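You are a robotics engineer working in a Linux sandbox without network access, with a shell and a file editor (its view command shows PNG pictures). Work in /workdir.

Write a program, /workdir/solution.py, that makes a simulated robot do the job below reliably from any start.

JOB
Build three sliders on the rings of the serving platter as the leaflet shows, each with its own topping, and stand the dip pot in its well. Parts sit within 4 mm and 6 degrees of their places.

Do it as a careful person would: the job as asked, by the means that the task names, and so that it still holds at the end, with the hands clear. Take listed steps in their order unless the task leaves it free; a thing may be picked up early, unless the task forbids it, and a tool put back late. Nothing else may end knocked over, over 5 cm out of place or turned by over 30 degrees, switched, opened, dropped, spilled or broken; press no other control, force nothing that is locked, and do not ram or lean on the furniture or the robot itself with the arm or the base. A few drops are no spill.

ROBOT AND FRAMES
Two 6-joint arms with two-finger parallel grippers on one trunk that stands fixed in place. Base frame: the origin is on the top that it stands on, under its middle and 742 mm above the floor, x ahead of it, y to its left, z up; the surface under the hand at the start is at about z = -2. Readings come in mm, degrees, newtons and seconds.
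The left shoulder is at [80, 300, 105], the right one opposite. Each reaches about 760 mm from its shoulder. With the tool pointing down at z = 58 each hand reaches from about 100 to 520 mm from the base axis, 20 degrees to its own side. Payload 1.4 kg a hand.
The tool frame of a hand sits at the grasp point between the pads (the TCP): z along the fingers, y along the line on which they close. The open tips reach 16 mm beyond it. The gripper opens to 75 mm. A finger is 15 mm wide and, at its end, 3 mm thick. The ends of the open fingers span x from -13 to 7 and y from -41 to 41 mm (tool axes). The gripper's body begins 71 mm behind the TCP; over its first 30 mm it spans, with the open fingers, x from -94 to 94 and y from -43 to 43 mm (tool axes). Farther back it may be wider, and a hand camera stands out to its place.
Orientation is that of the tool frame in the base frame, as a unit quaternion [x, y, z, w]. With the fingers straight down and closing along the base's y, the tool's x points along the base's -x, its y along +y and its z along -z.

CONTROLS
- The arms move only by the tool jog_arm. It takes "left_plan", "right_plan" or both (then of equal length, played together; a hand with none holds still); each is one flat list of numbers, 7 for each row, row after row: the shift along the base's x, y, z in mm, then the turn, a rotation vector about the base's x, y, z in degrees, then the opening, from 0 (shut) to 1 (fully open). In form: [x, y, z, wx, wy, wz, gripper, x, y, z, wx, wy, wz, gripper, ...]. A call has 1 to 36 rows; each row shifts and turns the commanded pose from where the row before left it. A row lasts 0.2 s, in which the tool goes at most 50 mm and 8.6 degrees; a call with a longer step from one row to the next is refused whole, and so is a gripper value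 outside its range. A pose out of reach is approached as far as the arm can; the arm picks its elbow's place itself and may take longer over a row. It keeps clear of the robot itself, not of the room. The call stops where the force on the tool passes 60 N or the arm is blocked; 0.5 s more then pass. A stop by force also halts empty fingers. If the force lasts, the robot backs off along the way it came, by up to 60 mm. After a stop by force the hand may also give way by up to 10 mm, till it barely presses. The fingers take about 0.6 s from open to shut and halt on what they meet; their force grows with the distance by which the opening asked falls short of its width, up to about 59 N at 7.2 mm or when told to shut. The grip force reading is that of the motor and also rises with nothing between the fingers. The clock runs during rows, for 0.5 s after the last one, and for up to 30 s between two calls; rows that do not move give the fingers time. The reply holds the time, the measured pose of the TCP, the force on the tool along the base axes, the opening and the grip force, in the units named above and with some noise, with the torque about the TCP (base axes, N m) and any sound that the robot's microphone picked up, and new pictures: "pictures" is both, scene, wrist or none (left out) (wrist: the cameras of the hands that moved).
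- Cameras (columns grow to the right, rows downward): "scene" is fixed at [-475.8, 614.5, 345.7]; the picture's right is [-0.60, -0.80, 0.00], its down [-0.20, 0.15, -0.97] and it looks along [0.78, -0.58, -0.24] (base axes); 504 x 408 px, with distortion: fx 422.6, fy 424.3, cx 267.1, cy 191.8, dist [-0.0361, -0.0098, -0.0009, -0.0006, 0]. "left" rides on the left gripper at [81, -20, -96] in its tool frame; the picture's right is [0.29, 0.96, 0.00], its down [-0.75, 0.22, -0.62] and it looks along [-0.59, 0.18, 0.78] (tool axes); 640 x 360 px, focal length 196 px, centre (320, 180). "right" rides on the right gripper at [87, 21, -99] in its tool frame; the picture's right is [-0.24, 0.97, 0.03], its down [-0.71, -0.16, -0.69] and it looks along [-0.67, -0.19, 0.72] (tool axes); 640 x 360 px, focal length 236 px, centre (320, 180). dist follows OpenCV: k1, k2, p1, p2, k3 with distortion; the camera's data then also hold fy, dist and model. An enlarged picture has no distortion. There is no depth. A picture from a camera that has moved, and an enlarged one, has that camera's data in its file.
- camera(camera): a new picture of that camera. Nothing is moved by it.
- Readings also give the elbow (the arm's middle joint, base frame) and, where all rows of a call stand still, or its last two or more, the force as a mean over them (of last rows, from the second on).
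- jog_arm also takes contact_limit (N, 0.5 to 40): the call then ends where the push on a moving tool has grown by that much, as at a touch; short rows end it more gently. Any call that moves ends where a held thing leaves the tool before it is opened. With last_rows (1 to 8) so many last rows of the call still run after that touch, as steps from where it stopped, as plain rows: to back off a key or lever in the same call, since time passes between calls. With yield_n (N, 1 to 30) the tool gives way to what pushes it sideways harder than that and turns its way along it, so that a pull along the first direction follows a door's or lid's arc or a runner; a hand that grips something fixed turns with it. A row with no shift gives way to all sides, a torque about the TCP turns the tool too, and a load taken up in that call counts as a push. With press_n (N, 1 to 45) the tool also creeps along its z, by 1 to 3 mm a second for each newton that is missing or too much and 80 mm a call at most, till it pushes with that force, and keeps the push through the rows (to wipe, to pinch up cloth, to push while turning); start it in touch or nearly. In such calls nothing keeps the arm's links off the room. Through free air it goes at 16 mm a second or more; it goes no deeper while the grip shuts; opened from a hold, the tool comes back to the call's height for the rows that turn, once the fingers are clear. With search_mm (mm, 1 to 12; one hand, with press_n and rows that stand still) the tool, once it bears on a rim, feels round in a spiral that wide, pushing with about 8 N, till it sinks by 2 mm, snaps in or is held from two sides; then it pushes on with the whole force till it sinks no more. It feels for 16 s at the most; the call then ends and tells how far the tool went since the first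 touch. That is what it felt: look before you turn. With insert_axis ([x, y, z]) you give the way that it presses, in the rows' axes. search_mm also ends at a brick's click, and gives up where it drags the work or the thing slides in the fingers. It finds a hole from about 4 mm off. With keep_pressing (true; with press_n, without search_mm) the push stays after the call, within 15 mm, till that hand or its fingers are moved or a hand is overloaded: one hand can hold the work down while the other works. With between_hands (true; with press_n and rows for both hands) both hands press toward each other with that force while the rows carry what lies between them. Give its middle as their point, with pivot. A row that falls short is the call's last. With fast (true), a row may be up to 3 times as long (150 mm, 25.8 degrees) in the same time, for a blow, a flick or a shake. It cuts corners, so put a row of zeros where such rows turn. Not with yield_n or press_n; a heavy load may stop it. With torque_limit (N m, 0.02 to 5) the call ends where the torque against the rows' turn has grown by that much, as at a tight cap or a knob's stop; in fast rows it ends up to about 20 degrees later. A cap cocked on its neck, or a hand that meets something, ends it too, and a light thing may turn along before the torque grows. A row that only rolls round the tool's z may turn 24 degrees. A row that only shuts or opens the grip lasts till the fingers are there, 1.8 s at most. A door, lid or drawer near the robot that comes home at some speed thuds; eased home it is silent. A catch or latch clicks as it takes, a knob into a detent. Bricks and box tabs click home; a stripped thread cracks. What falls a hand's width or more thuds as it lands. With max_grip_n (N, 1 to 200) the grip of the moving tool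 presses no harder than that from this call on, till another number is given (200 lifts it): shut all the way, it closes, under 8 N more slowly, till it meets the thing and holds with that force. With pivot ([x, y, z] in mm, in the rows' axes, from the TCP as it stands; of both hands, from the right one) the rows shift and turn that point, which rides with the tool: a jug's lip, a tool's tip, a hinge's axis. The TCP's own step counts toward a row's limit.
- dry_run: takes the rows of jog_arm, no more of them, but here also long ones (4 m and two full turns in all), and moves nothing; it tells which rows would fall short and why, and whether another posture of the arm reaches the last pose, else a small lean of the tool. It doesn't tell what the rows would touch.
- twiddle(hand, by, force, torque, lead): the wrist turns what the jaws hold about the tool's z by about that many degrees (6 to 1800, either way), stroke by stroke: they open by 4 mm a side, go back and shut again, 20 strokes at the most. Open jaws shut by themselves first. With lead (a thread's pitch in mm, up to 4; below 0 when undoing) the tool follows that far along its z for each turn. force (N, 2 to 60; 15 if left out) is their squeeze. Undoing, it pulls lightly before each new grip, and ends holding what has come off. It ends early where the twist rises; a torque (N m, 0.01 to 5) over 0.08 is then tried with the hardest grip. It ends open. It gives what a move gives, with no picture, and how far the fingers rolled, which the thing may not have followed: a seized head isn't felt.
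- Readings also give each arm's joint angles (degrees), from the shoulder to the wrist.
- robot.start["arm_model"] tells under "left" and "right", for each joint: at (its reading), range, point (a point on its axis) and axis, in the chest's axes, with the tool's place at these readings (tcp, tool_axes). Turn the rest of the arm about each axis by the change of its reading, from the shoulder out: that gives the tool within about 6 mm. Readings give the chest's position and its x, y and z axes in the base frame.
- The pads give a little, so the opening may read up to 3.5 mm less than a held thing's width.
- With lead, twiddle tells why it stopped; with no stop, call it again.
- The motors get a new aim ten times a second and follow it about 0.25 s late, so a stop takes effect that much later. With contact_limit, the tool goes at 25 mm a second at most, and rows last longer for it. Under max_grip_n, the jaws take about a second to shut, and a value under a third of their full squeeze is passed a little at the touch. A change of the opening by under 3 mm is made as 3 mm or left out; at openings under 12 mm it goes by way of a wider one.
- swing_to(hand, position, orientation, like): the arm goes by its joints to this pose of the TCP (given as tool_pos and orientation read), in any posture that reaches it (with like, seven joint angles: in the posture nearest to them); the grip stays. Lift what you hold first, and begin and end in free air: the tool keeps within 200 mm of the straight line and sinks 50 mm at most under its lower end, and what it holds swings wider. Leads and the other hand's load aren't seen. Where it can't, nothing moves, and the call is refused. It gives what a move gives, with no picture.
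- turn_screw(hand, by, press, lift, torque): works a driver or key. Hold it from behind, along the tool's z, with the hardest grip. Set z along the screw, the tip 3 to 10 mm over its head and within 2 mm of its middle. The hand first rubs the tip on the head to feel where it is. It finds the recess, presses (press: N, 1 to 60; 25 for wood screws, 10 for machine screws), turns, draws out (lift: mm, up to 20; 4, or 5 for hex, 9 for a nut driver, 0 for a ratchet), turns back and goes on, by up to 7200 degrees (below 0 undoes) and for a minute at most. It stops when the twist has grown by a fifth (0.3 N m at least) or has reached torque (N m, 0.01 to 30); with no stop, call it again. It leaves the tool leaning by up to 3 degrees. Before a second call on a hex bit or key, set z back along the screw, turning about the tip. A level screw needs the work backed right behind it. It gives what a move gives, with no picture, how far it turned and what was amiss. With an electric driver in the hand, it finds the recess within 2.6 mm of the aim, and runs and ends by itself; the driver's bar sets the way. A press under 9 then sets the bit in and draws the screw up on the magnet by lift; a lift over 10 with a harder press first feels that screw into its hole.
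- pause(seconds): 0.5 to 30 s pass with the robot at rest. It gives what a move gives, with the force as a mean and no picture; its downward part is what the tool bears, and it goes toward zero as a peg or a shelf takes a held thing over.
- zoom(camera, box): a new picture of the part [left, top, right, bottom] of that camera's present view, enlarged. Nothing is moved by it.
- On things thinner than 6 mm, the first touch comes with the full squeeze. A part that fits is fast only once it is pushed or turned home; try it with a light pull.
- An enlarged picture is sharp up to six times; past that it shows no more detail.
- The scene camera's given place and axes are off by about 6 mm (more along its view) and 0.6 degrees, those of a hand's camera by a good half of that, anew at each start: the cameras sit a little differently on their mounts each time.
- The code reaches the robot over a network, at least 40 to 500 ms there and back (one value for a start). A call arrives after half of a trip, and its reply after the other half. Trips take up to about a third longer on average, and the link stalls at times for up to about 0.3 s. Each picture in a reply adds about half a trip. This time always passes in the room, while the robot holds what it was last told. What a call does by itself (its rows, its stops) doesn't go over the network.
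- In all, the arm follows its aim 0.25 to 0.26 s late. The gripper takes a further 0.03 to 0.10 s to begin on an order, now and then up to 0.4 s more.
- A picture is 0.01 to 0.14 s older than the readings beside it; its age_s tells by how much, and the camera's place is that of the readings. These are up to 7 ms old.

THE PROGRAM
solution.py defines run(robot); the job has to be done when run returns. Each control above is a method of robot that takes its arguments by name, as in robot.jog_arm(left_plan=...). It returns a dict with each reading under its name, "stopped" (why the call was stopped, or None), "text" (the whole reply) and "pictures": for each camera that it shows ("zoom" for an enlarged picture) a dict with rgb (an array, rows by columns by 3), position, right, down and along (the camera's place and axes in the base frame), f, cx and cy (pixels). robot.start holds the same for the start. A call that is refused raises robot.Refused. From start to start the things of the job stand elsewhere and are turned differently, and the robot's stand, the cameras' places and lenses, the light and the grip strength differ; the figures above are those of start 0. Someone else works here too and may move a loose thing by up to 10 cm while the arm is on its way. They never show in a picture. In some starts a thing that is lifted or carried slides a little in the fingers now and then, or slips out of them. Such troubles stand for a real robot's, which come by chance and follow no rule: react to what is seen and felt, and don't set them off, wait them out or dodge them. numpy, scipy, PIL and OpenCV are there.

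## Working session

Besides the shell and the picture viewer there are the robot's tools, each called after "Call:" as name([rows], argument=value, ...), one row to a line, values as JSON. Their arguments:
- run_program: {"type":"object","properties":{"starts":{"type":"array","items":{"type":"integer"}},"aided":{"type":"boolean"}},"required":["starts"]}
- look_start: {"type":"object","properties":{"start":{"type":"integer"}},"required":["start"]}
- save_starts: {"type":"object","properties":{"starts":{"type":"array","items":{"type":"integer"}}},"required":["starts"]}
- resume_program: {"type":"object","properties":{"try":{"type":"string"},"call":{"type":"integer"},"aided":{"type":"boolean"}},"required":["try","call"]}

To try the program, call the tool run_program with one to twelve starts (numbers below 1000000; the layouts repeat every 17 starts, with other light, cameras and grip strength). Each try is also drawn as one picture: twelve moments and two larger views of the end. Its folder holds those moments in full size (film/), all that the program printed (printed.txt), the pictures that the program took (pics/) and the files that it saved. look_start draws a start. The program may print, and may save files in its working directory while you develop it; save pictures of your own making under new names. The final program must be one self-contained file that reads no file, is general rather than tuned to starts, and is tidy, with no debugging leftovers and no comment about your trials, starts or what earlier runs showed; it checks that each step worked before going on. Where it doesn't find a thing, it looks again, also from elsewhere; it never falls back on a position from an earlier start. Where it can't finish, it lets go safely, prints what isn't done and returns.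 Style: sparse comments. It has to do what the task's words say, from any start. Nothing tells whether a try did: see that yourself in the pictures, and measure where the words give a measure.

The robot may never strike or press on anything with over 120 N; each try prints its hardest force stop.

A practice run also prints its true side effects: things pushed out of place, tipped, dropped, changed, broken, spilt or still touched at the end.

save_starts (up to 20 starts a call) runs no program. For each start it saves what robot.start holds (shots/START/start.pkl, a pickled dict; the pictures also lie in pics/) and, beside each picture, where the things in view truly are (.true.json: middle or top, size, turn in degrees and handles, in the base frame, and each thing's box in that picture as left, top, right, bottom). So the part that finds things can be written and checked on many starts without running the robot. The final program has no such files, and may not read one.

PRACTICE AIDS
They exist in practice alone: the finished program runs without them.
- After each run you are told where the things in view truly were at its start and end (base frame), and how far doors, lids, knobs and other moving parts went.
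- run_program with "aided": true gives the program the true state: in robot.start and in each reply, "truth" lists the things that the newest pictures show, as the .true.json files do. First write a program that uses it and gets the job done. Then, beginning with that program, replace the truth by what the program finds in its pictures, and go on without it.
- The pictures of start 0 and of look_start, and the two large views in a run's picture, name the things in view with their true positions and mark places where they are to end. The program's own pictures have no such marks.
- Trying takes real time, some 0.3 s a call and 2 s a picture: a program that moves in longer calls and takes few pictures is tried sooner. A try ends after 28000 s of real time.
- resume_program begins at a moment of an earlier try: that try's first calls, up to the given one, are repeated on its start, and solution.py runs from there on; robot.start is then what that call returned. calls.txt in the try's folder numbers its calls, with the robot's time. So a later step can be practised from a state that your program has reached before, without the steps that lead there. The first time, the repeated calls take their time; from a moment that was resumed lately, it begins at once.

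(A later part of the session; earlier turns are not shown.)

Call:
run_program(starts=[459,460,461,462,463,464,465,466,467], aided=true)

```text
start 459: the program ran to its end; ended at 561 s after 500 calls; force stops 0; side effects: none; picture: runs/045_start459/film.png
truly, at the start (base frame, mm): serving platter middle [270.0, 80.0, 6.0], turned -17.0 degrees; bottom bun middle [213.0, 454.0, 9.0], turned -145.0 degrees; fried patty middle [320.0, 460.0, 8.0], turned -84.0 degrees; tomato slice middle [270.0, -280.0, 6.0], turned 22.0 degrees; sesame top bun middle [423.0, 320.0, 14.0], turned 149.0 degrees; bottom bun middle [204.0, 366.0, 9.0], turned 16.0 degrees; fried patty middle [328.0, 382.0, 8.0], turned -34.0 degrees; onion slice middle [308.0, -369.0, 6.0], turned -29.0 degrees; sesame top bun middle [375.0, -274.0, 14.0], turned -150.0 degrees; bottom bun middle [253.0, 291.0, 9.0], turned 72.0 degrees; fried patty middle [336.0, 304.0, 8.0], turned 16.0 degrees; pineapple slice middle [278.0, -215.0, 6.0], turned 21.0 degrees; sesame top bun middle [390.0, -349.0, 14.0], turned -59.0 degrees; dip pot middle [386.0, -179.0, 18.0], turned -52.0 degrees; cream tray middle [376.0, -276.0, 3.0], turned -79.0 degrees; white tray middle [314.0, 381.0, 3.0], turned -84.0 degrees
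truly, at the end (base frame, mm): serving platter middle [270.0, 80.0, 6.0], turned -17.0 degrees; bottom bun middle [175.0, 76.0, 22.0], turned 72.0 degrees; fried patty middle [263.0, 52.0, 36.0], turned -178.0 degrees; tomato slice middle [175.0, 77.0, 47.0], turned 50.0 degrees; sesame top bun middle [175.0, 78.0, 64.0], turned 84.0 degrees; bottom bun middle [349.0, 26.0, 22.0], turned -83.0 degrees; fried patty middle [350.0, 26.0, 36.0], turned -94.0 degrees; onion slice middle [263.0, 53.0, 47.0], turned 58.0 degrees; sesame top bun middle [263.0, 52.0, 64.0], turned -135.0 degrees; bottom bun middle [263.0, 52.0, 22.0], turned 58.0 degrees; fried patty middle [175.0, 76.0, 36.0], turned -62.0 degrees; pineapple slice middle [349.0, 26.0, 47.0], turned 58.0 degrees; sesame top bun middle [349.0, 26.0, 65.0], turned -2.0 degrees; dip pot middle [325.0, 108.0, 26.0], turned -17.0 degrees; white tray middle [314.0, 381.0, 3.0], turned -84.0 degrees; cream tray middle [376.0, -276.0, 3.0], turned -79.0 degrees
The platter is complete.

start 460: the program ran to its end; ended at 551 s after 406 calls; force stops 0; side effects: none; picture: runs/045_start460/film.png
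truly, at the start (base frame, mm): serving platter middle [251.0, 17.0, 2.0], turned -44.0 degrees; bottom bun middle [255.0, 424.0, 5.0], turned 77.0 degrees; fried patty middle [345.0, 416.0, 4.0], turned -91.0 degrees; tomato slice middle [233.0, 242.0, 2.0], turned -155.0 degrees; sesame top bun middle [419.0, 279.0, 11.0], turned 18.0 degrees; bottom bun middle [253.0, 317.0, 5.0], turned 155.0 degrees; fried patty middle [344.0, 337.0, 4.0], turned -41.0 degrees; onion slice middle [254.0, -417.0, 2.0], turned -42.0 degrees; sesame top bun middle [337.0, -340.0, 11.0], turned 169.0 degrees; bottom bun middle [237.0, -343.0, 5.0], turned -175.0 degrees; fried patty middle [342.0, 259.0, 4.0], turned 9.0 degrees; pineapple slice middle [260.0, -259.0, 2.0], turned 8.0 degrees; sesame top bun middle [338.0, -428.0, 11.0], turned -91.0 degrees; dip pot middle [372.0, -265.0, 15.0], turned 100.0 degrees; cream tray middle [341.0, -341.0, -2.0], turned -92.0 degrees; white tray middle [330.0, 338.0, -2.0], turned -91.0 degrees
truly, at the end (base frame, mm): serving platter middle [251.0, 17.0, 2.0], turned -44.0 degrees; bottom bun middle [157.0, 66.0, 19.0], turned -54.0 degrees; fried patty middle [159.0, 64.0, 34.0], turned 148.0 degrees; sesame top bun middle [158.0, 63.0, 66.0], turned 7.0 degrees; bottom bun middle [228.0, -6.0, 19.0], turned 89.0 degrees; fried patty middle [301.0, -76.0, 34.0], turned -106.0 degrees; onion slice middle [228.0, -5.0, 47.0], turned 61.0 degrees; sesame top bun middle [229.0, -6.0, 66.0], turned -121.0 degrees; bottom bun middle [302.0, -75.0, 19.0], turned -97.0 degrees; fried patty middle [228.0, -6.0, 34.0], turned -54.0 degrees; pineapple slice middle [300.0, -77.0, 47.0], turned 1.0 degrees; sesame top bun middle [300.0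, -76.0, 67.0], turned 29.0 degrees; dip pot middle [317.0, 14.0, 23.0], turned 147.0 degrees; white tray middle [330.0, 337.0, -2.0], turned -91.0 degrees; cream tray middle [341.0, -341.0, -2.0], turned -92.0 degrees; napkin middle [328.0, 598.0, 18.0], its own corners [[366.0, 643.0, -7.0], [204.0, 618.0, 1.0], [357.0, 528.0, 29.0], [448.0, 551.0, -5.0]], 21% lying open
The platter is complete.

start 461: the program ran to its end; ended at 509 s after 455 calls; force stops 0; side effects: none; picture: runs/045_start461/film.png
truly, at the start (base frame, mm): serving platter middle [297.0, -193.0, 3.0], turned -155.0 degrees; bottom bun middle [278.0, 200.0, 6.0], turned 159.0 degrees; fried patty middle [358.0, 218.0, 5.0], turned -88.0 degrees; tomato slice middle [272.0, 129.0, 3.0], turned 36.0 degrees; sesame top bun middle [357.0, -422.0, 11.0], turned 26.0 degrees; bottom bun middle [249.0, -494.0, 6.0], turned 180.0 degrees; fried patty middle [361.0, 134.0, 5.0], turned -38.0 degrees; onion slice middle [278.0, -582.0, 3.0], turned -38.0 degrees; sesame top bun middle [372.0, -520.0, 11.0], turned 52.0 degrees; bottom bun middle [245.0, 46.0, 6.0], turned -113.0 degrees; fried patty middle [363.0, 51.0, 5.0], turned 12.0 degrees; pineapple slice middle [273.0, -415.0, 3.0], turned 12.0 degrees; sesame top bun middle [450.0, 56.0, 11.0], turned 112.0 degrees; dip pot middle [357.0, -586.0, 15.0], turned 94.0 degrees; napkin middle [335.0, 400.0, 19.0], its own corners [[370.0, 447.0, -6.0], [211.0, 411.0, 2.0], [369.0, 332.0, 30.0], [459.0, 361.0, -4.0]], 21% lying open; cream tray middle [365.0, -496.0, 0.0], turned -88.0 degrees
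truly, at the end (base frame, mm): serving platter middle [297.0, -193.0, 3.0], turned -155.0 degrees; bottom bun middle [282.0, -167.0, 19.0], turned 87.0 degrees; fried patty middle [368.0, -124.0, 33.0], turned -131.0 degrees; tomato slice middle [368.0, -125.0, 45.0], turned 3.0 degrees; sesame top bun middle [197.0, -205.0, 65.0], turned 58.0 degrees; bottom bun middle [368.0, -124.0, 19.0], turned -126.0 degrees; fried patty middle [284.0, -166.0, 34.0], turned -68.0 degrees; onion slice middle [283.0, -165.0, 45.0], turned 44.0 degrees; sesame top bun middle [282.0, -165.0, 64.0], turned 117.0 degrees; bottom bun middle [199.0, -205.0, 19.0], turned -161.0 degrees; fried patty middle [199.0, -205.0, 34.0], turned -24.0 degrees; pineapple slice middle [198.0, -205.0, 46.0], turned 64.0 degrees; sesame top bun middle [369.0, -124.0, 63.0], turned 90.0 degrees; dip pot middle [272.0, -253.0, 23.0], turned 160.0 degrees; napkin middle [335.0, 400.0, 19.0], its own corners [[370.0, 447.0, -6.0], [211.0, 411.0, 2.0], [369.0, 332.0, 30.0], [459.0, 361.0, -4.0]], 21% lying open; cream tray middle [365.0, -496.0, 0.0], turned -88.0 degrees
The platter is complete.

start 462: the program ran to its end; ended at 468 s after 435 calls; force stops 0; side effects: none; picture: runs/045_start462/film.png
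truly, at the start (base frame, mm): serving platter middle [344.0, -207.0, 9.0], turned 95.0 degrees; bottom bun middle [262.0, -552.0, 12.0], turned 62.0 degrees; fried patty middle [375.0, 190.0, 11.0], turned -90.0 degrees; tomato slice middle [279.0, 175.0, 8.0], turned -55.0 degrees; sesame top bun middle [349.0, -613.0, 18.0], turned -92.0 degrees; fried patty middle [376.0, 108.0, 11.0], turned -40.0 degrees; onion slice middle [263.0, -622.0, 8.0], turned -38.0 degrees; sesame top bun middle [371.0, -542.0, 18.0], turned 102.0 degrees; fried patty middle [376.0, 26.0, 11.0], turned 10.0 degrees; pineapple slice middle [258.0, -459.0, 9.0], turned 12.0 degrees; sesame top bun middle [463.0, 64.0, 18.0], turned 68.0 degrees; dip pot middle [373.0, -454.0, 22.0], turned 25.0 degrees; napkin middle [351.0, 369.0, 25.0], its own corners [[388.0, 415.0, 0.0], [227.0, 385.0, 8.0], [383.0, 299.0, 35.0], [473.0, 325.0, 2.0]], 21% lying open; cream tray middle [348.0, -538.0, 5.0], turned -88.0 degrees; white tray middle [361.0, 108.0, 5.0], turned -90.0 degrees
truly, at the end (base frame, mm): serving platter middle [344.0, -207.0, 9.0], turned 95.0 degrees; bottom bun middle [385.0, -305.0, 26.0], turned 106.0 degrees; fried patty middle [368.0, -106.0, 41.0], turned -113.0 degrees; tomato slice middle [385.0, -304.0, 54.0], turned -120.0 degrees; sesame top bun middle [368.0, -103.0, 74.0], turned -3.0 degrees; bottom bun middle [368.0, -106.0, 26.0], turned 33.0 degrees; fried patty middle [377.0, -205.0, 41.0], turned -75.0 degrees; onion slice middle [375.0, -205.0, 54.0], turned 45.0 degrees; sesame top bun middle [376.0, -205.0, 73.0], turned 176.0 degrees; bottom bun middle [376.0, -206.0, 26.0], turned 164.0 degrees; fried patty middle [386.0, -306.0, 41.0],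 turned -56.0 degrees; pineapple slice middle [368.0, -105.0, 54.0], turned 81.0 degrees; sesame top bun middle [385.0, -305.0, 73.0], turned -64.0 degrees; dip pot middle [295.0, -161.0, 30.0], turned 80.0 degrees; napkin middle [351.0, 369.0, 25.0], its own corners [[388.0, 415.0, 0.0], [227.0, 385.0, 8.0], [383.0, 299.0, 35.0], [473.0, 325.0, 2.0]], 21% lying open; cream tray middle [348.0, -538.0, 5.0], turned -88.0 degrees
The platter is complete.

start 463: the program ran to its end; ended at 623 s after 428 calls; force stops 0; side effects: none; picture: runs/045_start463/film.png
truly, at the start (base frame, mm): serving platter middle [303.0, 52.0, 8.0], turned 85.0 degrees; bottom bun middle [316.0, 468.0, 11.0], turned -94.0 degrees; fried patty middle [398.0, 478.0, 10.0], turned -90.0 degrees; tomato slice middle [283.0, 313.0, 8.0], turned -115.0 degrees; sesame top bun middle [386.0, -179.0, 17.0], turned -92.0 degrees; bottom bun middle [295.0, 385.0, 11.0], turned -111.0 degrees; fried patty middle [398.0, 398.0, 10.0], turned -40.0 degrees; onion slice middle [290.0, -327.0, 8.0], turned -42.0 degrees; sesame top bun middle [377.0, -252.0, 17.0], turned -86.0 degrees; bottom bun middle [285.0, -253.0, 11.0], turned 175.0 degrees; fried patty middle [398.0, 318.0, 10.0], turned 10.0 degrees; pineapple slice middle [295.0, -167.0, 8.0], turned 8.0 degrees; sesame top bun middle [364.0, -332.0, 17.0], turned 117.0 degrees; dip pot middle [480.0, 321.0, 21.0], turned 145.0 degrees; cream tray middle [378.0, -250.0, 5.0], turned -92.0 degrees; white tray middle [383.0, 398.0, 5.0], turned -90.0 degrees
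truly, at the end (base frame, mm): serving platter middle [303.0, 52.0, 8.0], turned 85.0 degrees; bottom bun middle [341.0, 144.0, 25.0], turned -154.0 degrees; fried patty middle [340.0, 145.0, 40.0], turned 164.0 degrees; tomato slice middle [327.0, -48.0, 51.0], turned 159.0 degrees; sesame top bun middle [342.0, 145.0, 71.0], turned -85.0 degrees; bottom bun middle [333.0, 49.0, 25.0], turned -171.0 degrees; fried patty middle [334.0, 49.0, 40.0], turned -88.0 degrees; onion slice middle [333.0, 49.0, 51.0], turned 16.0 degrees; sesame top bun middle [326.0, -47.0, 70.0], turned -52.0 degrees; bottom bun middle [326.0, -47.0, 25.0], turned -153.0 degrees; fried patty middle [325.0, -47.0, 39.0], turned -45.0 degrees; pineapple slice middle [342.0, 145.0, 52.0], turned 43.0 degrees; sesame top bun middle [333.0, 50.0, 70.0], turned -146.0 degrees; dip pot middle [262.0, 104.0, 29.0], turned 101.0 degrees; white tray middle [383.0, 398.0, 5.0], turned -90.0 degrees; cream tray middle [378.0, -250.0, 5.0], turned -92.0 degrees
The platter is complete.

start 464: the program ran to its end; ended at 476 s after 430 calls; force stops 0; side effects: none; picture: runs/045_start464/film.png
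truly, at the start (base frame, mm): serving platter middle [248.0, 113.0, 8.0], turned -25.0 degrees; bottom bun middle [187.0, 523.0, 11.0], turned -151.0 degrees; fried patty middle [280.0, 526.0, 10.0], turned -83.0 degrees; tomato slice middle [246.0, -246.0, 8.0], turned -152.0 degrees; sesame top bun middle [409.0, 385.0, 17.0], turned -170.0 degrees; bottom bun middle [173.0, 448.0, 11.0], turned 99.0 degrees; fried patty middle [290.0, 442.0, 10.0], turned -33.0 degrees; onion slice middle [271.0, -330.0, 8.0], turned -34.0 degrees; sesame top bun middle [356.0, -166.0, 17.0], turned -49.0 degrees; bottom bun middle [190.0, 341.0, 11.0], turned -130.0 degrees; fried patty middle [300.0, 359.0, 10.0], turned 17.0 degrees; pineapple slice middle [254.0, -163.0, 9.0], turned 16.0 degrees; sesame top bun middle [396.0, -298.0, 17.0], turned -108.0 degrees; dip pot middle [384.0, -224.0, 20.0], turned -136.0 degrees; cream tray middle [352.0, -237.0, 5.0], turned -84.0 degrees; slider platter leaflet middle [572.0, 159.0, 132.0], turned -83.0 degrees
truly, at the end (base frame, mm): serving platter middle [248.0, 113.0, 8.0], turned -25.0 degrees; bottom bun middle [320.0, 46.0, 24.0], turned 89.0 degrees; sesame top bun middle [152.0, 125.0, 68.0], turned 141.0 degrees; bottom bun middle [237.0, 85.0, 24.0], turned -30.0 degrees; fried patty middle [237.0, 86.0, 38.0], turned -119.0 degrees; onion slice middle [236.0, 86.0, 50.0], turned 61.0 degrees; sesame top bun middle [236.0, 86.0, 68.0], turned -8.0 degrees; fried patty middle [321.0, 46.0, 38.0], turned -44.0 degrees; pineapple slice middle [321.0, 46.0, 50.0], turned 13.0 degrees; sesame top bun middle [321.0, 47.0, 69.0], turned -54.0 degrees; dip pot middle [308.0, 134.0, 28.0], turned -59.0 degrees; white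 tray middle [275.0, 441.0, 5.0], turned -83.0 degrees; cream tray middle [352.0, -237.0, 5.0], turned -84.0 degrees; napkin middle [237.0, 699.0, 25.0], its own corners [[268.0, 748.0, 0.0], [112.0, 701.0, 8.0], [276.0, 633.0, 35.0], [363.0, 669.0, 2.0]], 21% lying open; slider platter leaflet middle [572.0, 159.0, 132.0], turned -83.0 degrees
The platter is complete.

start 465: the program ran to its end; ended at 481 s after 437 calls; force stops 0; side effects: none; picture: runs/045_start465/film.png
truly, at the start (base frame, mm): serving platter middle [242.0, 42.0, 5.0], turned -8.0 degrees; bottom bun middle [249.0, 431.0, 8.0], turned 130.0 degrees; fried patty middle [361.0, 443.0, 7.0], turned -88.0 degrees; tomato slice middle [284.0, 350.0, 5.0], turned -59.0 degrees; sesame top bun middle [448.0, 296.0, 14.0], turned 179.0 degrees; bottom bun middle [307.0, -324.0, 8.0], turned 99.0 degrees; fried patty middle [365.0, 361.0, 7.0], turned -38.0 degrees; onion slice middle [307.0, -398.0, 5.0], turned -47.0 degrees; sesame top bun middle [410.0, -330.0, 14.0], turned -55.0 degrees; bottom bun middle [255.0, 278.0, 8.0], turned -147.0 degrees; fried patty middle [368.0, 278.0, 7.0], turned 12.0 degrees; pineapple slice middle [328.0, -235.0, 6.0], turned 3.0 degrees; sesame top bun middle [402.0, -419.0, 14.0], turned 159.0 degrees; dip pot middle [422.0, -256.0, 18.0], turned 32.0 degrees; cream tray middle [405.0, -328.0, 2.0], turned -97.0 degrees; white tray middle [350.0, 360.0, 2.0], turned -88.0 degrees
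truly, at the end (base frame, mm): serving platter middle [242.0, 42.0, 5.0], turned -8.0 degrees; bottom bun middle [238.0, 10.0, 22.0], turned 40.0 degrees; fried patty middle [238.0, 11.0, 37.0], turned 160.0 degrees; tomato slice middle [141.0, 24.0, 49.0], turned -123.0 degrees; sesame top bun middle [238.0, 10.0, 68.0], turned 110.0 degrees; bottom bun middle [139.0, 25.0, 22.0], turned 169.0 degrees; fried patty middle [141.0, 24.0, 37.0], turned -81.0 degrees; sesame top bun middle [141.0, 25.0, 68.0], turned 5.0 degrees; bottom bun middle [335.0, -2.0, 22.0], turned 177.0 degrees; fried patty middle [335.0, -4.0, 37.0], turned -31.0 degrees; pineapple slice middle [334.0, -3.0, 49.0], turned 16.0 degrees; sesame top bun middle [334.0, -1.0, 69.0], turned -85.0 degrees; dip pot middle [296.0, 80.0, 26.0], turned 73.0 degrees; white tray middle [350.0, 360.0, 2.0], turned -88.0 degrees; cream tray middle [405.0, -328.0, 2.0], turned -97.0 degrees; napkin middle [341.0, 618.0, 22.0], its own corners [[377.0, 665.0, -3.0], [217.0, 632.0, 5.0], [374.0, 550.0, 32.0], [464.0, 577.0, -1.0]], 21% lying open
The platter is complete.

start 466: the program ran to its end; ended at 594 s after 430 calls; force stops 0; side effects: none; picture: runs/045_start466/film.png
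truly, at the start (base frame, mm): serving platter middle [236.0, 23.0, 5.0], turned -22.0 degrees; bottom bun middle [262.0, -320.0, 8.0], turned 168.0 degrees; fried patty middle [395.0, 375.0, 7.0], turned -94.0 degrees; tomato slice middle [273.0, 376.0, 5.0], turned 6.0 degrees; sesame top bun middle [331.0, -253.0, 14.0], turned -84.0 degrees; bottom bun middle [263.0, 294.0, 8.0], turned 102.0 degrees; fried patty middle [389.0, 292.0, 7.0], turned -44.0 degrees; onion slice middle [238.0, -413.0, 5.0], turned -44.0 degrees; sesame top bun middle [473.0, 220.0, 14.0], turned -120.0 degrees; bottom bun middle [291.0, 223.0, 8.0], turned 5.0 degrees; fried patty middle [384.0, 209.0, 7.0], turned 6.0 degrees; pineapple slice middle [249.0, -247.0, 6.0], turned 6.0 degrees; sesame top bun middle [337.0, -325.0, 14.0], turned -87.0 degrees; dip pot middle [351.0, -419.0, 18.0], turned -143.0 degrees; white tray middle [375.0, 293.0, 2.0], turned -94.0 degrees; cream tray middle [332.0, -336.0, 2.0], turned -94.0 degrees
truly, at the end (base frame, mm): serving platter middle [236.0, 23.0, 5.0], turned -22.0 degrees; bottom bun middle [136.0, 29.0, 21.0], turned -110.0 degrees; fried patty middle [223.0, -6.0, 36.0], turned -158.0 degrees; sesame top bun middle [312.0, -42.0, 67.0], turned -68.0 degrees; bottom bun middle [224.0, -6.0, 22.0], turned 41.0 degrees; fried patty middle [312.0, -42.0, 36.0], turned -96.0 degrees; onion slice middle [225.0, -5.0, 47.0], turned 50.0 degrees; sesame top bun middle [224.0, -7.0, 66.0], turned 179.0 degrees; bottom bun middle [311.0, -42.0, 22.0], turned -31.0 degrees; fried patty middle [136.0, 29.0, 36.0], turned -52.0 degrees; pineapple slice middle [312.0, -42.0, 48.0], turned 56.0 degrees; sesame top bun middle [136.0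, 30.0, 65.0], turned 15.0 degrees; dip pot middle [296.0, 45.0, 25.0], turned -91.0 degrees; cream tray middle [332.0, -336.0, 2.0], turned -94.0 degrees; white tray middle [375.0, 293.0, 2.0], turned -94.0 degrees; napkin middle [381.0, 548.0, 22.0], its own corners [[420.0, 592.0, -3.0], [258.0, 571.0, 5.0], [409.0, 477.0, 32.0], [500.0, 497.0, -1.0]], 21% lying open
The platter is complete.

start 467: the program ran to its end; ended at 520 s after 482 calls; force stops 0; side effects: none; picture: runs/045_start467/film.png
truly, at the start (base frame, mm): serving platter middle [332.0, 128.0, 7.0], turned 16.0 degrees; bottom bun middle [326.0, 503.0, 9.0], turned 175.0 degrees; fried patty middle [419.0, 497.0, 8.0], turned -95.0 degrees; tomato slice middle [288.0, 345.0, 6.0], turned -7.0 degrees; sesame top bun middle [362.0, -221.0, 15.0], turned 97.0 degrees; bottom bun middle [324.0, 415.0, 9.0], turned 157.0 degrees; fried patty middle [411.0, 413.0, 8.0], turned -45.0 degrees; sesame top bun middle [494.0, 366.0, 15.0], turned 114.0 degrees; bottom bun middle [256.0, -209.0, 9.0], turned 59.0 degrees; fried patty middle [403.0, 330.0, 8.0], turned 5.0 degrees; pineapple slice middle [254.0, -121.0, 7.0], turned 5.0 degrees; sesame top bun middle [352.0, -307.0, 15.0], turned 75.0 degrees; dip pot middle [359.0, -150.0, 20.0], turned -59.0 degrees; white tray middle [396.0, 415.0, 3.0], turned -96.0 degrees; cream tray middle [335.0, -212.0, 3.0], turned -95.0 degrees; slider platter leaflet middle [625.0, 76.0, 130.0], turned -96.0 degrees
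truly, at the end (base frame, mm): serving platter middle [332.0, 128.0, 7.0], turned 16.0 degrees; bottom bun middle [341.0, 98.0, 24.0], turned 98.0 degrees; fried patty middle [437.0, 123.0, 39.0], turned 168.0 degrees; tomato slice middle [246.0, 71.0, 51.0], turned -73.0 degrees; sesame top bun middle [245.0, 71.0, 70.0], turned 142.0 degrees; bottom bun middle [437.0, 124.0, 24.0], turned 116.0 degrees; fried patty middle [342.0, 98.0, 39.0], turned -81.0 degrees; onion slice middle [342.0, 97.0, 51.0], turned -11.0 degrees; sesame top bun middle [342.0, 97.0, 70.0], turned 78.0 degrees; bottom bun middle [245.0, 71.0, 24.0], turned 97.0 degrees; fried patty middle [246.0, 72.0, 39.0], turned -55.0 degrees; pineapple slice middle [436.0, 124.0, 52.0], turned 46.0 degrees; sesame top bun middle [436.0, 125.0, 71.0], turned -112.0 degrees; dip pot middle [368.0, 186.0, 28.0], turned -23.0 degrees; white tray middle [396.0, 415.0, 3.0], turned -96.0 degrees; cream tray middle [335.0, -212.0, 3.0], turned -95.0 degrees
The platter is complete.
```

```bash
cd /workdir; python3 dev/ev.py runs/045_*; python3 dev/t67.py runs/045_* | tail -19; python3 dev/t68.py runs/045_* | tail -1; grep -h "!!\|shifted\|slid" runs/045_*/out.txt | cut -c1-150
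```

```text
045_start459 | The platter is complete. | plans 17 stock 1 moved 0 found 1 shift 0 !! 4 notseen 0 t 560.7
      bot 2.3 fri 2.3 tom 1.5 ses 0.9 | bot 1.8 fri 1.8 oni 2.2 ses 1.8 | bot 1.2 fri 1.9 pin 1.2 ses 1.2 | dip 1.5
045_start460 | The platter is complete. | plans 13 stock 1 moved 1 found 0 shift 0 !! 0 notseen 0 t 550.5
      bot 3.2 fri 2.6 tom 1.2 ses 1.3 | bot 0.6 fri 0.6 oni 1.5 ses 0.7 | bot 2.0 fri 1.0 pin 1.4 ses 0.4 | dip 2.1
045_start461 | The platter is complete. | plans 15 stock 1 moved 0 found 1 shift 0 !! 2 notseen 0 t 508.7
      bot 2.2 fri 2.2 tom 2.1 ses 1.2 | bot 2.8 fri 1.1 oni 0.9 ses 1.9 | bot 1.3 pin 0.3 ses 0.7 | dip 0.5
045_start462 | The platter is complete. | plans 15 stock 1 moved 0 found 0 shift 0 !! 0 notseen 0 t 467.9
      bot 0.8 fri 1.7 tom 0.6 ses 0.8 | bot 2.0 fri 0.9 oni 1.9 ses 1.1 | bot 2.1 fri 2.1 pin 1.1 ses 0.9 | dip 1.4
045_start463 | The platter is complete. | plans 14 stock 1 moved 0 found 0 shift 0 !! 0 notseen 0 t 622.8
      bot 0.3 fri 1.0 tom 1.6 ses 0.3 | bot 1.4 fri 0.4 oni 1.4 ses 1.5 | bot 2.2 fri 2.8 pin 0.8 ses 0.8 | dip 1.1
045_start464 | The platter is complete. | plans 14 stock 1 moved 0 found 0 shift 0 !! 0 notseen 0 t 476.3
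      bot 1.9 fri 1.0 tom 0.6 ses 1.6 | bot 1.9 fri 2.0 oni 1.1 ses 1.1 | bot 0.3 fri 1.2 pin 1.2 ses 1.7 | dip 1.9
045_start465 | The platter is complete. | plans 15 stock 1 moved 1 found 0 shift 0 !! 0 notseen 0 t 480.8
      bot 2.4 fri 0.2 tom 0.2 ses 0.9 | bot 0.7 fri 0.6 oni 0.7 ses 0.7 | bot 1.4 fri 1.4 pin 0.0 ses 2.0 | dip 0.7
045_start466 | The platter is complete. | plans 15 stock 1 moved 1 found 0 shift 0 !! 0 notseen 0 t 593.8
      bot 1.5 fri 1.5 tom 2.4 ses 1.3 | bot 0.7 fri 1.6 oni 0.7 ses 1.6 | bot 1.5 fri 1.3 pin 1.3 ses 1.3 | dip 0.5
045_start467 | The platter is complete. | plans 17 stock 1 moved 1 found 1 shift 0 !! 5 notseen 0 t 520.4
      bot 1.6 fri 2.4 tom 1.4 ses 1.6 | bot 1.1 fri 1.5 oni 1.1 ses 1.1 | bot 1.0 fri 1.5 pin 0.2 ses 0.8 | dip 1.2
bottom bun left   19 est [-0.49 -0.16] [0.99 1.17] true [-0.36 -0.28] [1.25 1.49] diff [ 0.13 -0.12] [0.49 0.61]
bottom bun right  11 est [ 0.12 -0.03] [1.25 1.07] true [0.43 0.22] [1.27 1.37] diff [0.31 0.24] [0.5  0.74]
dip pot    left   2 est [-0.01 -0.23] [0.34 0.33] true [ 0.15 -0.21] [0.87 0.7 ] diff [0.15 0.02] [0.53 0.37]
dip pot    right  7 est [-0.43 -0.23] [0.62 0.36] true [-0.06 -0.29] [1.05 0.84] diff [ 0.37 -0.05] [0.76 0.61]
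onion      left   1 est [-1.39 -0.68] [0. 0.] true [-0.92 -0.6 ] [0. 0.] diff [0.47 0.08] [0. 0.]
onion      right  9 est [ 0.21 -0.18] [1.1  0.29] true [ 0.07 -0.18] [1.25 0.59] diff [-0.14  0.  ] [0.64 0.46]
patty      left   24 est [-0.36  0.06] [1.11 1.01] true [-0.47 -0.  ] [1.38 1.28] diff [-0.11 -0.06] [0.64 0.57]
patty      right  4 est [-0.42  0.26] [0.9  0.81] true [-0.49  0.86] [0.56 0.6 ] diff [-0.07  0.6 ] [0.81 0.28]
pineapple  left   2 est [-0.08  0.22] [0.1  0.18] true [0.3  0.36] [0.32 0.14] diff [0.38 0.14] [0.42 0.31]
pineapple  right  7 est [0.07 0.14] [0.45 0.79] true [-0.22  0.62] [0.8  0.75] diff [-0.29  0.48] [0.69 0.51]
tomato     left   5 est [-0.6  0.5] [0.77 0.98] true [-0.36  0.12] [1.18 1.15] diff [ 0.24 -0.39] [0.55 0.41]
tomato     right  5 est [0.47 0.03] [0.88 0.65] true [ 1.15 -0.03] [0.89 0.91] diff [ 0.69 -0.06] [0.27 0.62]
top bun    left   10 est [-0.26 -0.3 ] [1.07 0.82] true [-0.56 -0.43] [0.83 0.81] diff [-0.31 -0.13] [0.65 0.47]
top bun    right  19 est [ 0.28 -0.07] [1.1  0.75] true [ 0.02 -0.13] [0.88 0.91] diff [-0.27 -0.05] [0.73 0.56]
0 [ 0.19 -0.05] [0.5  0.75]
1 [0.11 0.23] [0.49 0.48]
2 [0.03 0.33] [0.57 0.77]
3 [-0.26 -0.09] [0.54 0.76]
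[0.97 1.68 2.05 2.57 3.53] [1.3  2.02 2.35 2.83 3.94] [0.76 1.17 1.33 1.46 1.81]
['045/459 2.3fri', '045/460 3.2bot', '045/461 2.8bot', '045/462 2.1fri', '045/463 2.8fri', '045/464 2.0fri', '045/465 2.4bot', '045/466 2.4tom', '045/467 2.4fri']
   !! stopped in row 3 (left hand): the held thing left the tool; the commanded pose is now the measured one []
   !! lift first 11.586798185798308 53.975511391538205
   !! doubt dip pot [326.1 105.2  11.5]
   slid
   !! lift first 3.062372569036201 12.272052770682578
   !! stopped in row 11 (left hand): the held thing left the tool; the commanded pose is now the measured one []
   !! lift first 11.091473816202384 56.215347111080106
   slid
   slid
   !! None [('right hand out of reach, approached as far as the arm can', "row 6 (row 6: the arm would meet the robot's body; short by 2.0 mm and 7.0 
   !! None [('right hand out of reach, approached as far as the arm can', "row 2 (row 2: the arm would meet the robot's body; short by 1.0 mm and 4.0 
   !! None [('right hand out of reach, approached as far as the arm can', "row 2 (row 2: the arm would meet the robot's body; short by 1.0 mm and 4.0 
   !! None [('right hand out of reach, approached as far as the arm can', "row 2 (row 2: the arm would meet the robot's body; short by 2.0 mm and 4.0 
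   !! None [('right hand out of reach, approached as far as the arm can', "row 4 (row 4: the arm would meet the robot's body; short by 2.0 mm and 7.0 
   slid
```

```bash
cd /workdir; n=$(grep -n "robot's body" runs/045_start467/out.txt | head -1 | cut -d: -f1); sed -n "$((n-42)),$((n+30))p" runs/045_start467/out.txt | grep -v settle | cut -c1-140; grep "^PLAN\|placed" runs/045_start46[256]/out.txt | grep -B2 -A3 "placed.*\[ *-\?\([3-9]\|2\.[3-9]\)\.\?" | cut -c16-140 | head -30
```

```text
   look 98 ['pla'] absent [] [-0.5 -0.1 -0.2] 1.0121
   inspect 99 patty True [ 0.7 -1.   0.2] [-0.4 -0.1 -0.1]
   drift [0.2 0.  0. ] 1.2
   placed patty (array([ 0.8, -1.5,  0.1]), array([-0., -0.]))
PLAN pineapple [ 98.4 -32.7  30. ] left [ 244.9 -119.4    3.8] tilt 10 turn 0 cost 0.5 None
      travel [ 243.4 -116.    77.9] [ 0.1 -0.2  2. ] 65.3
      travel [ 243.4 -116.    58.8] [-1.7  2.5  2. ] 65.3
   look 101 ['top', 'top', 'pin'] absent [] [ 0.3  0.3 -0.2] 1.0116
   inspect 102 pineapple True [-0.1  0.2 -0. ] [ 0.4  0.2 -0.1]
   inspect 103 pineapple True [-0.  -0.2  0. ] [ 0.1  0.4 -0.4]
   inspect 104 pineapple True [-0.  -0.1  0. ] [ 0.2  0.3 -0.3]
   width pineapple -0.1
   held [ 1.5 -0.5 20.6] raw [ 0.6 -0.3 -0.4] along 0.5 [ 0. -0. -0.] 54.9
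   held [ 1.9 -0.5 20.5] raw [ 0.1 -0.  -0.1] along 0.1 [ 0.  0. -0.] 54.9
      travel [ 243.1 -119.8   84. ] [0.4 0.7 3.3] 54.9
      travel [423.8 128.1  86.9] [-2.3  1.9 -2.2] 54.9
   look 107 ['pla'] absent [] [-0.8 -0.5 -0.1] 1.0111
   held [ 2.  -0.5 20.5] raw [-0.  -0.  -0.2] along -0.1 [ 0.1  0.  -0. ] 54.9
   look 109 ['pla'] absent [] [-0.5 -0.2 -0.1] 1.0112
   held [ 2.  -0.5 20.5] raw [-0.  0. -0.] along -0.0 [ 0.1  0.  -0. ] 54.9
   look 111 ['top', 'pla'] absent [] [-0.6 -0.5  0.2] 1.0113
   inspect 112 pineapple True [-0.7  0.3  0.3] [-0.5 -0.6  0.3]
   drift [0.1 0.2 0. ] 0.8
   placed pineapple (array([-0.2, -0.3,  0.1]), array([0. , 0.1]))
PLAN onion [  0.5 -32.   30. ] right [ 218.3 -300.4   10.3] tilt 20 turn 50 cost 3.3 None
      travel [207.4 403.1 145. ] [ 2.1  1.9 -0.1] 67.0
      travel [ 214.8 -304.5   65.3] [-3.7 -0.7 -1.1] 60.5
   look 114 ['top'] absent [] [ 0.  -0.   0.1] 1.0112
   rest [1. 1. 0.] (np.float64(1.0), array([12. , 13.2,  0.1])) (np.float64(1.0), array([11.8, 13. ,  0.3]), array([0.4, 0.1]))
   inspect 115 onion True [11.9 13.  -5.9] [ 0.  -0.1  0. ]
PLAN onion [  0.5 -32.   30. ] right [ 230.2 -287.4    4.5] tilt 20 turn -30 cost 2.5 None
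   !! None [('right hand out of reach, approached as far as the arm can', "row 6 (row 6: the arm would meet the robot's body; short by 2.0 m
      travel [ 225.4 -285.1   59.5] [  2.2 -12.9   4.8] 60.5
   !! None [('right hand out of reach, approached as far as the arm can', "row 2 (row 2: the arm would meet the robot's body; short by 1.0 m
      travel [ 225.4 -285.1   59.5] [  2.4 -13.    4.8] 60.5
   !! None [('right hand out of reach, approached as far as the arm can', "row 2 (row 2: the arm would meet the robot's body; short by 1.0 m
      travel [ 225.4 -285.1   59.5] [  2.4 -13.    4.8] 60.5
   look 116 ['top', 'top', 'oni'] absent [] [ 0.  -0.3 -0.1] 1.0111
   inspect 117 onion True [0.1 0.1 0. ] [ 0.  -0.3 -0.1]
   !! None [('right hand out of reach, approached as far as the arm can', "row 2 (row 2: the arm would meet the robot's body; short by 2.0 m
   inspect 118 onion True [0.  0.1 0. ] [ 0.  -0.2 -0.1]
   !! None [('right hand out of reach, approached as far as the arm can', "row 4 (row 4: the arm would meet the robot's body; short by 2.0 m
   inspect 119 onion True [-0.1 -0.2 -0. ] [-0.1  0.4  0.1]
   width onion 0.1
   held [ 0.6  0.5 20.1] raw [-1.3 -0.5  0.6] along -0.9 [ 0. -0. -0.] 50.2
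   held [-0.3  0.5 20.2] raw [ 0.  -0.1 -0.2] along -0.2 [0.  0.1 0. ] 50.2
      travel [ 231.2 -289.    83.7] [ 1.8 -0.2  0.9] 50.2
      travel [330.6  96.3  86.7] [-1.3  1.   3.9] 50.0
   look 122 ['tom', 'pla'] absent [] [-0.2 -0.2 -0.2] 1.011
   held [-0.4  0.5 20.2] raw [-1.2 -0.2  2.7] along 0.7 [-0.1  0.2  0. ] 50.0
   look 124 ['tom', 'pla'] absent [] [-0.8 -0.1 -0.7] 1.0107
   held [-1.1  0.5 20.4] raw [-0.2  0.   0.5] along 0.1 [-0.1  0.2  0. ] 50.0
```

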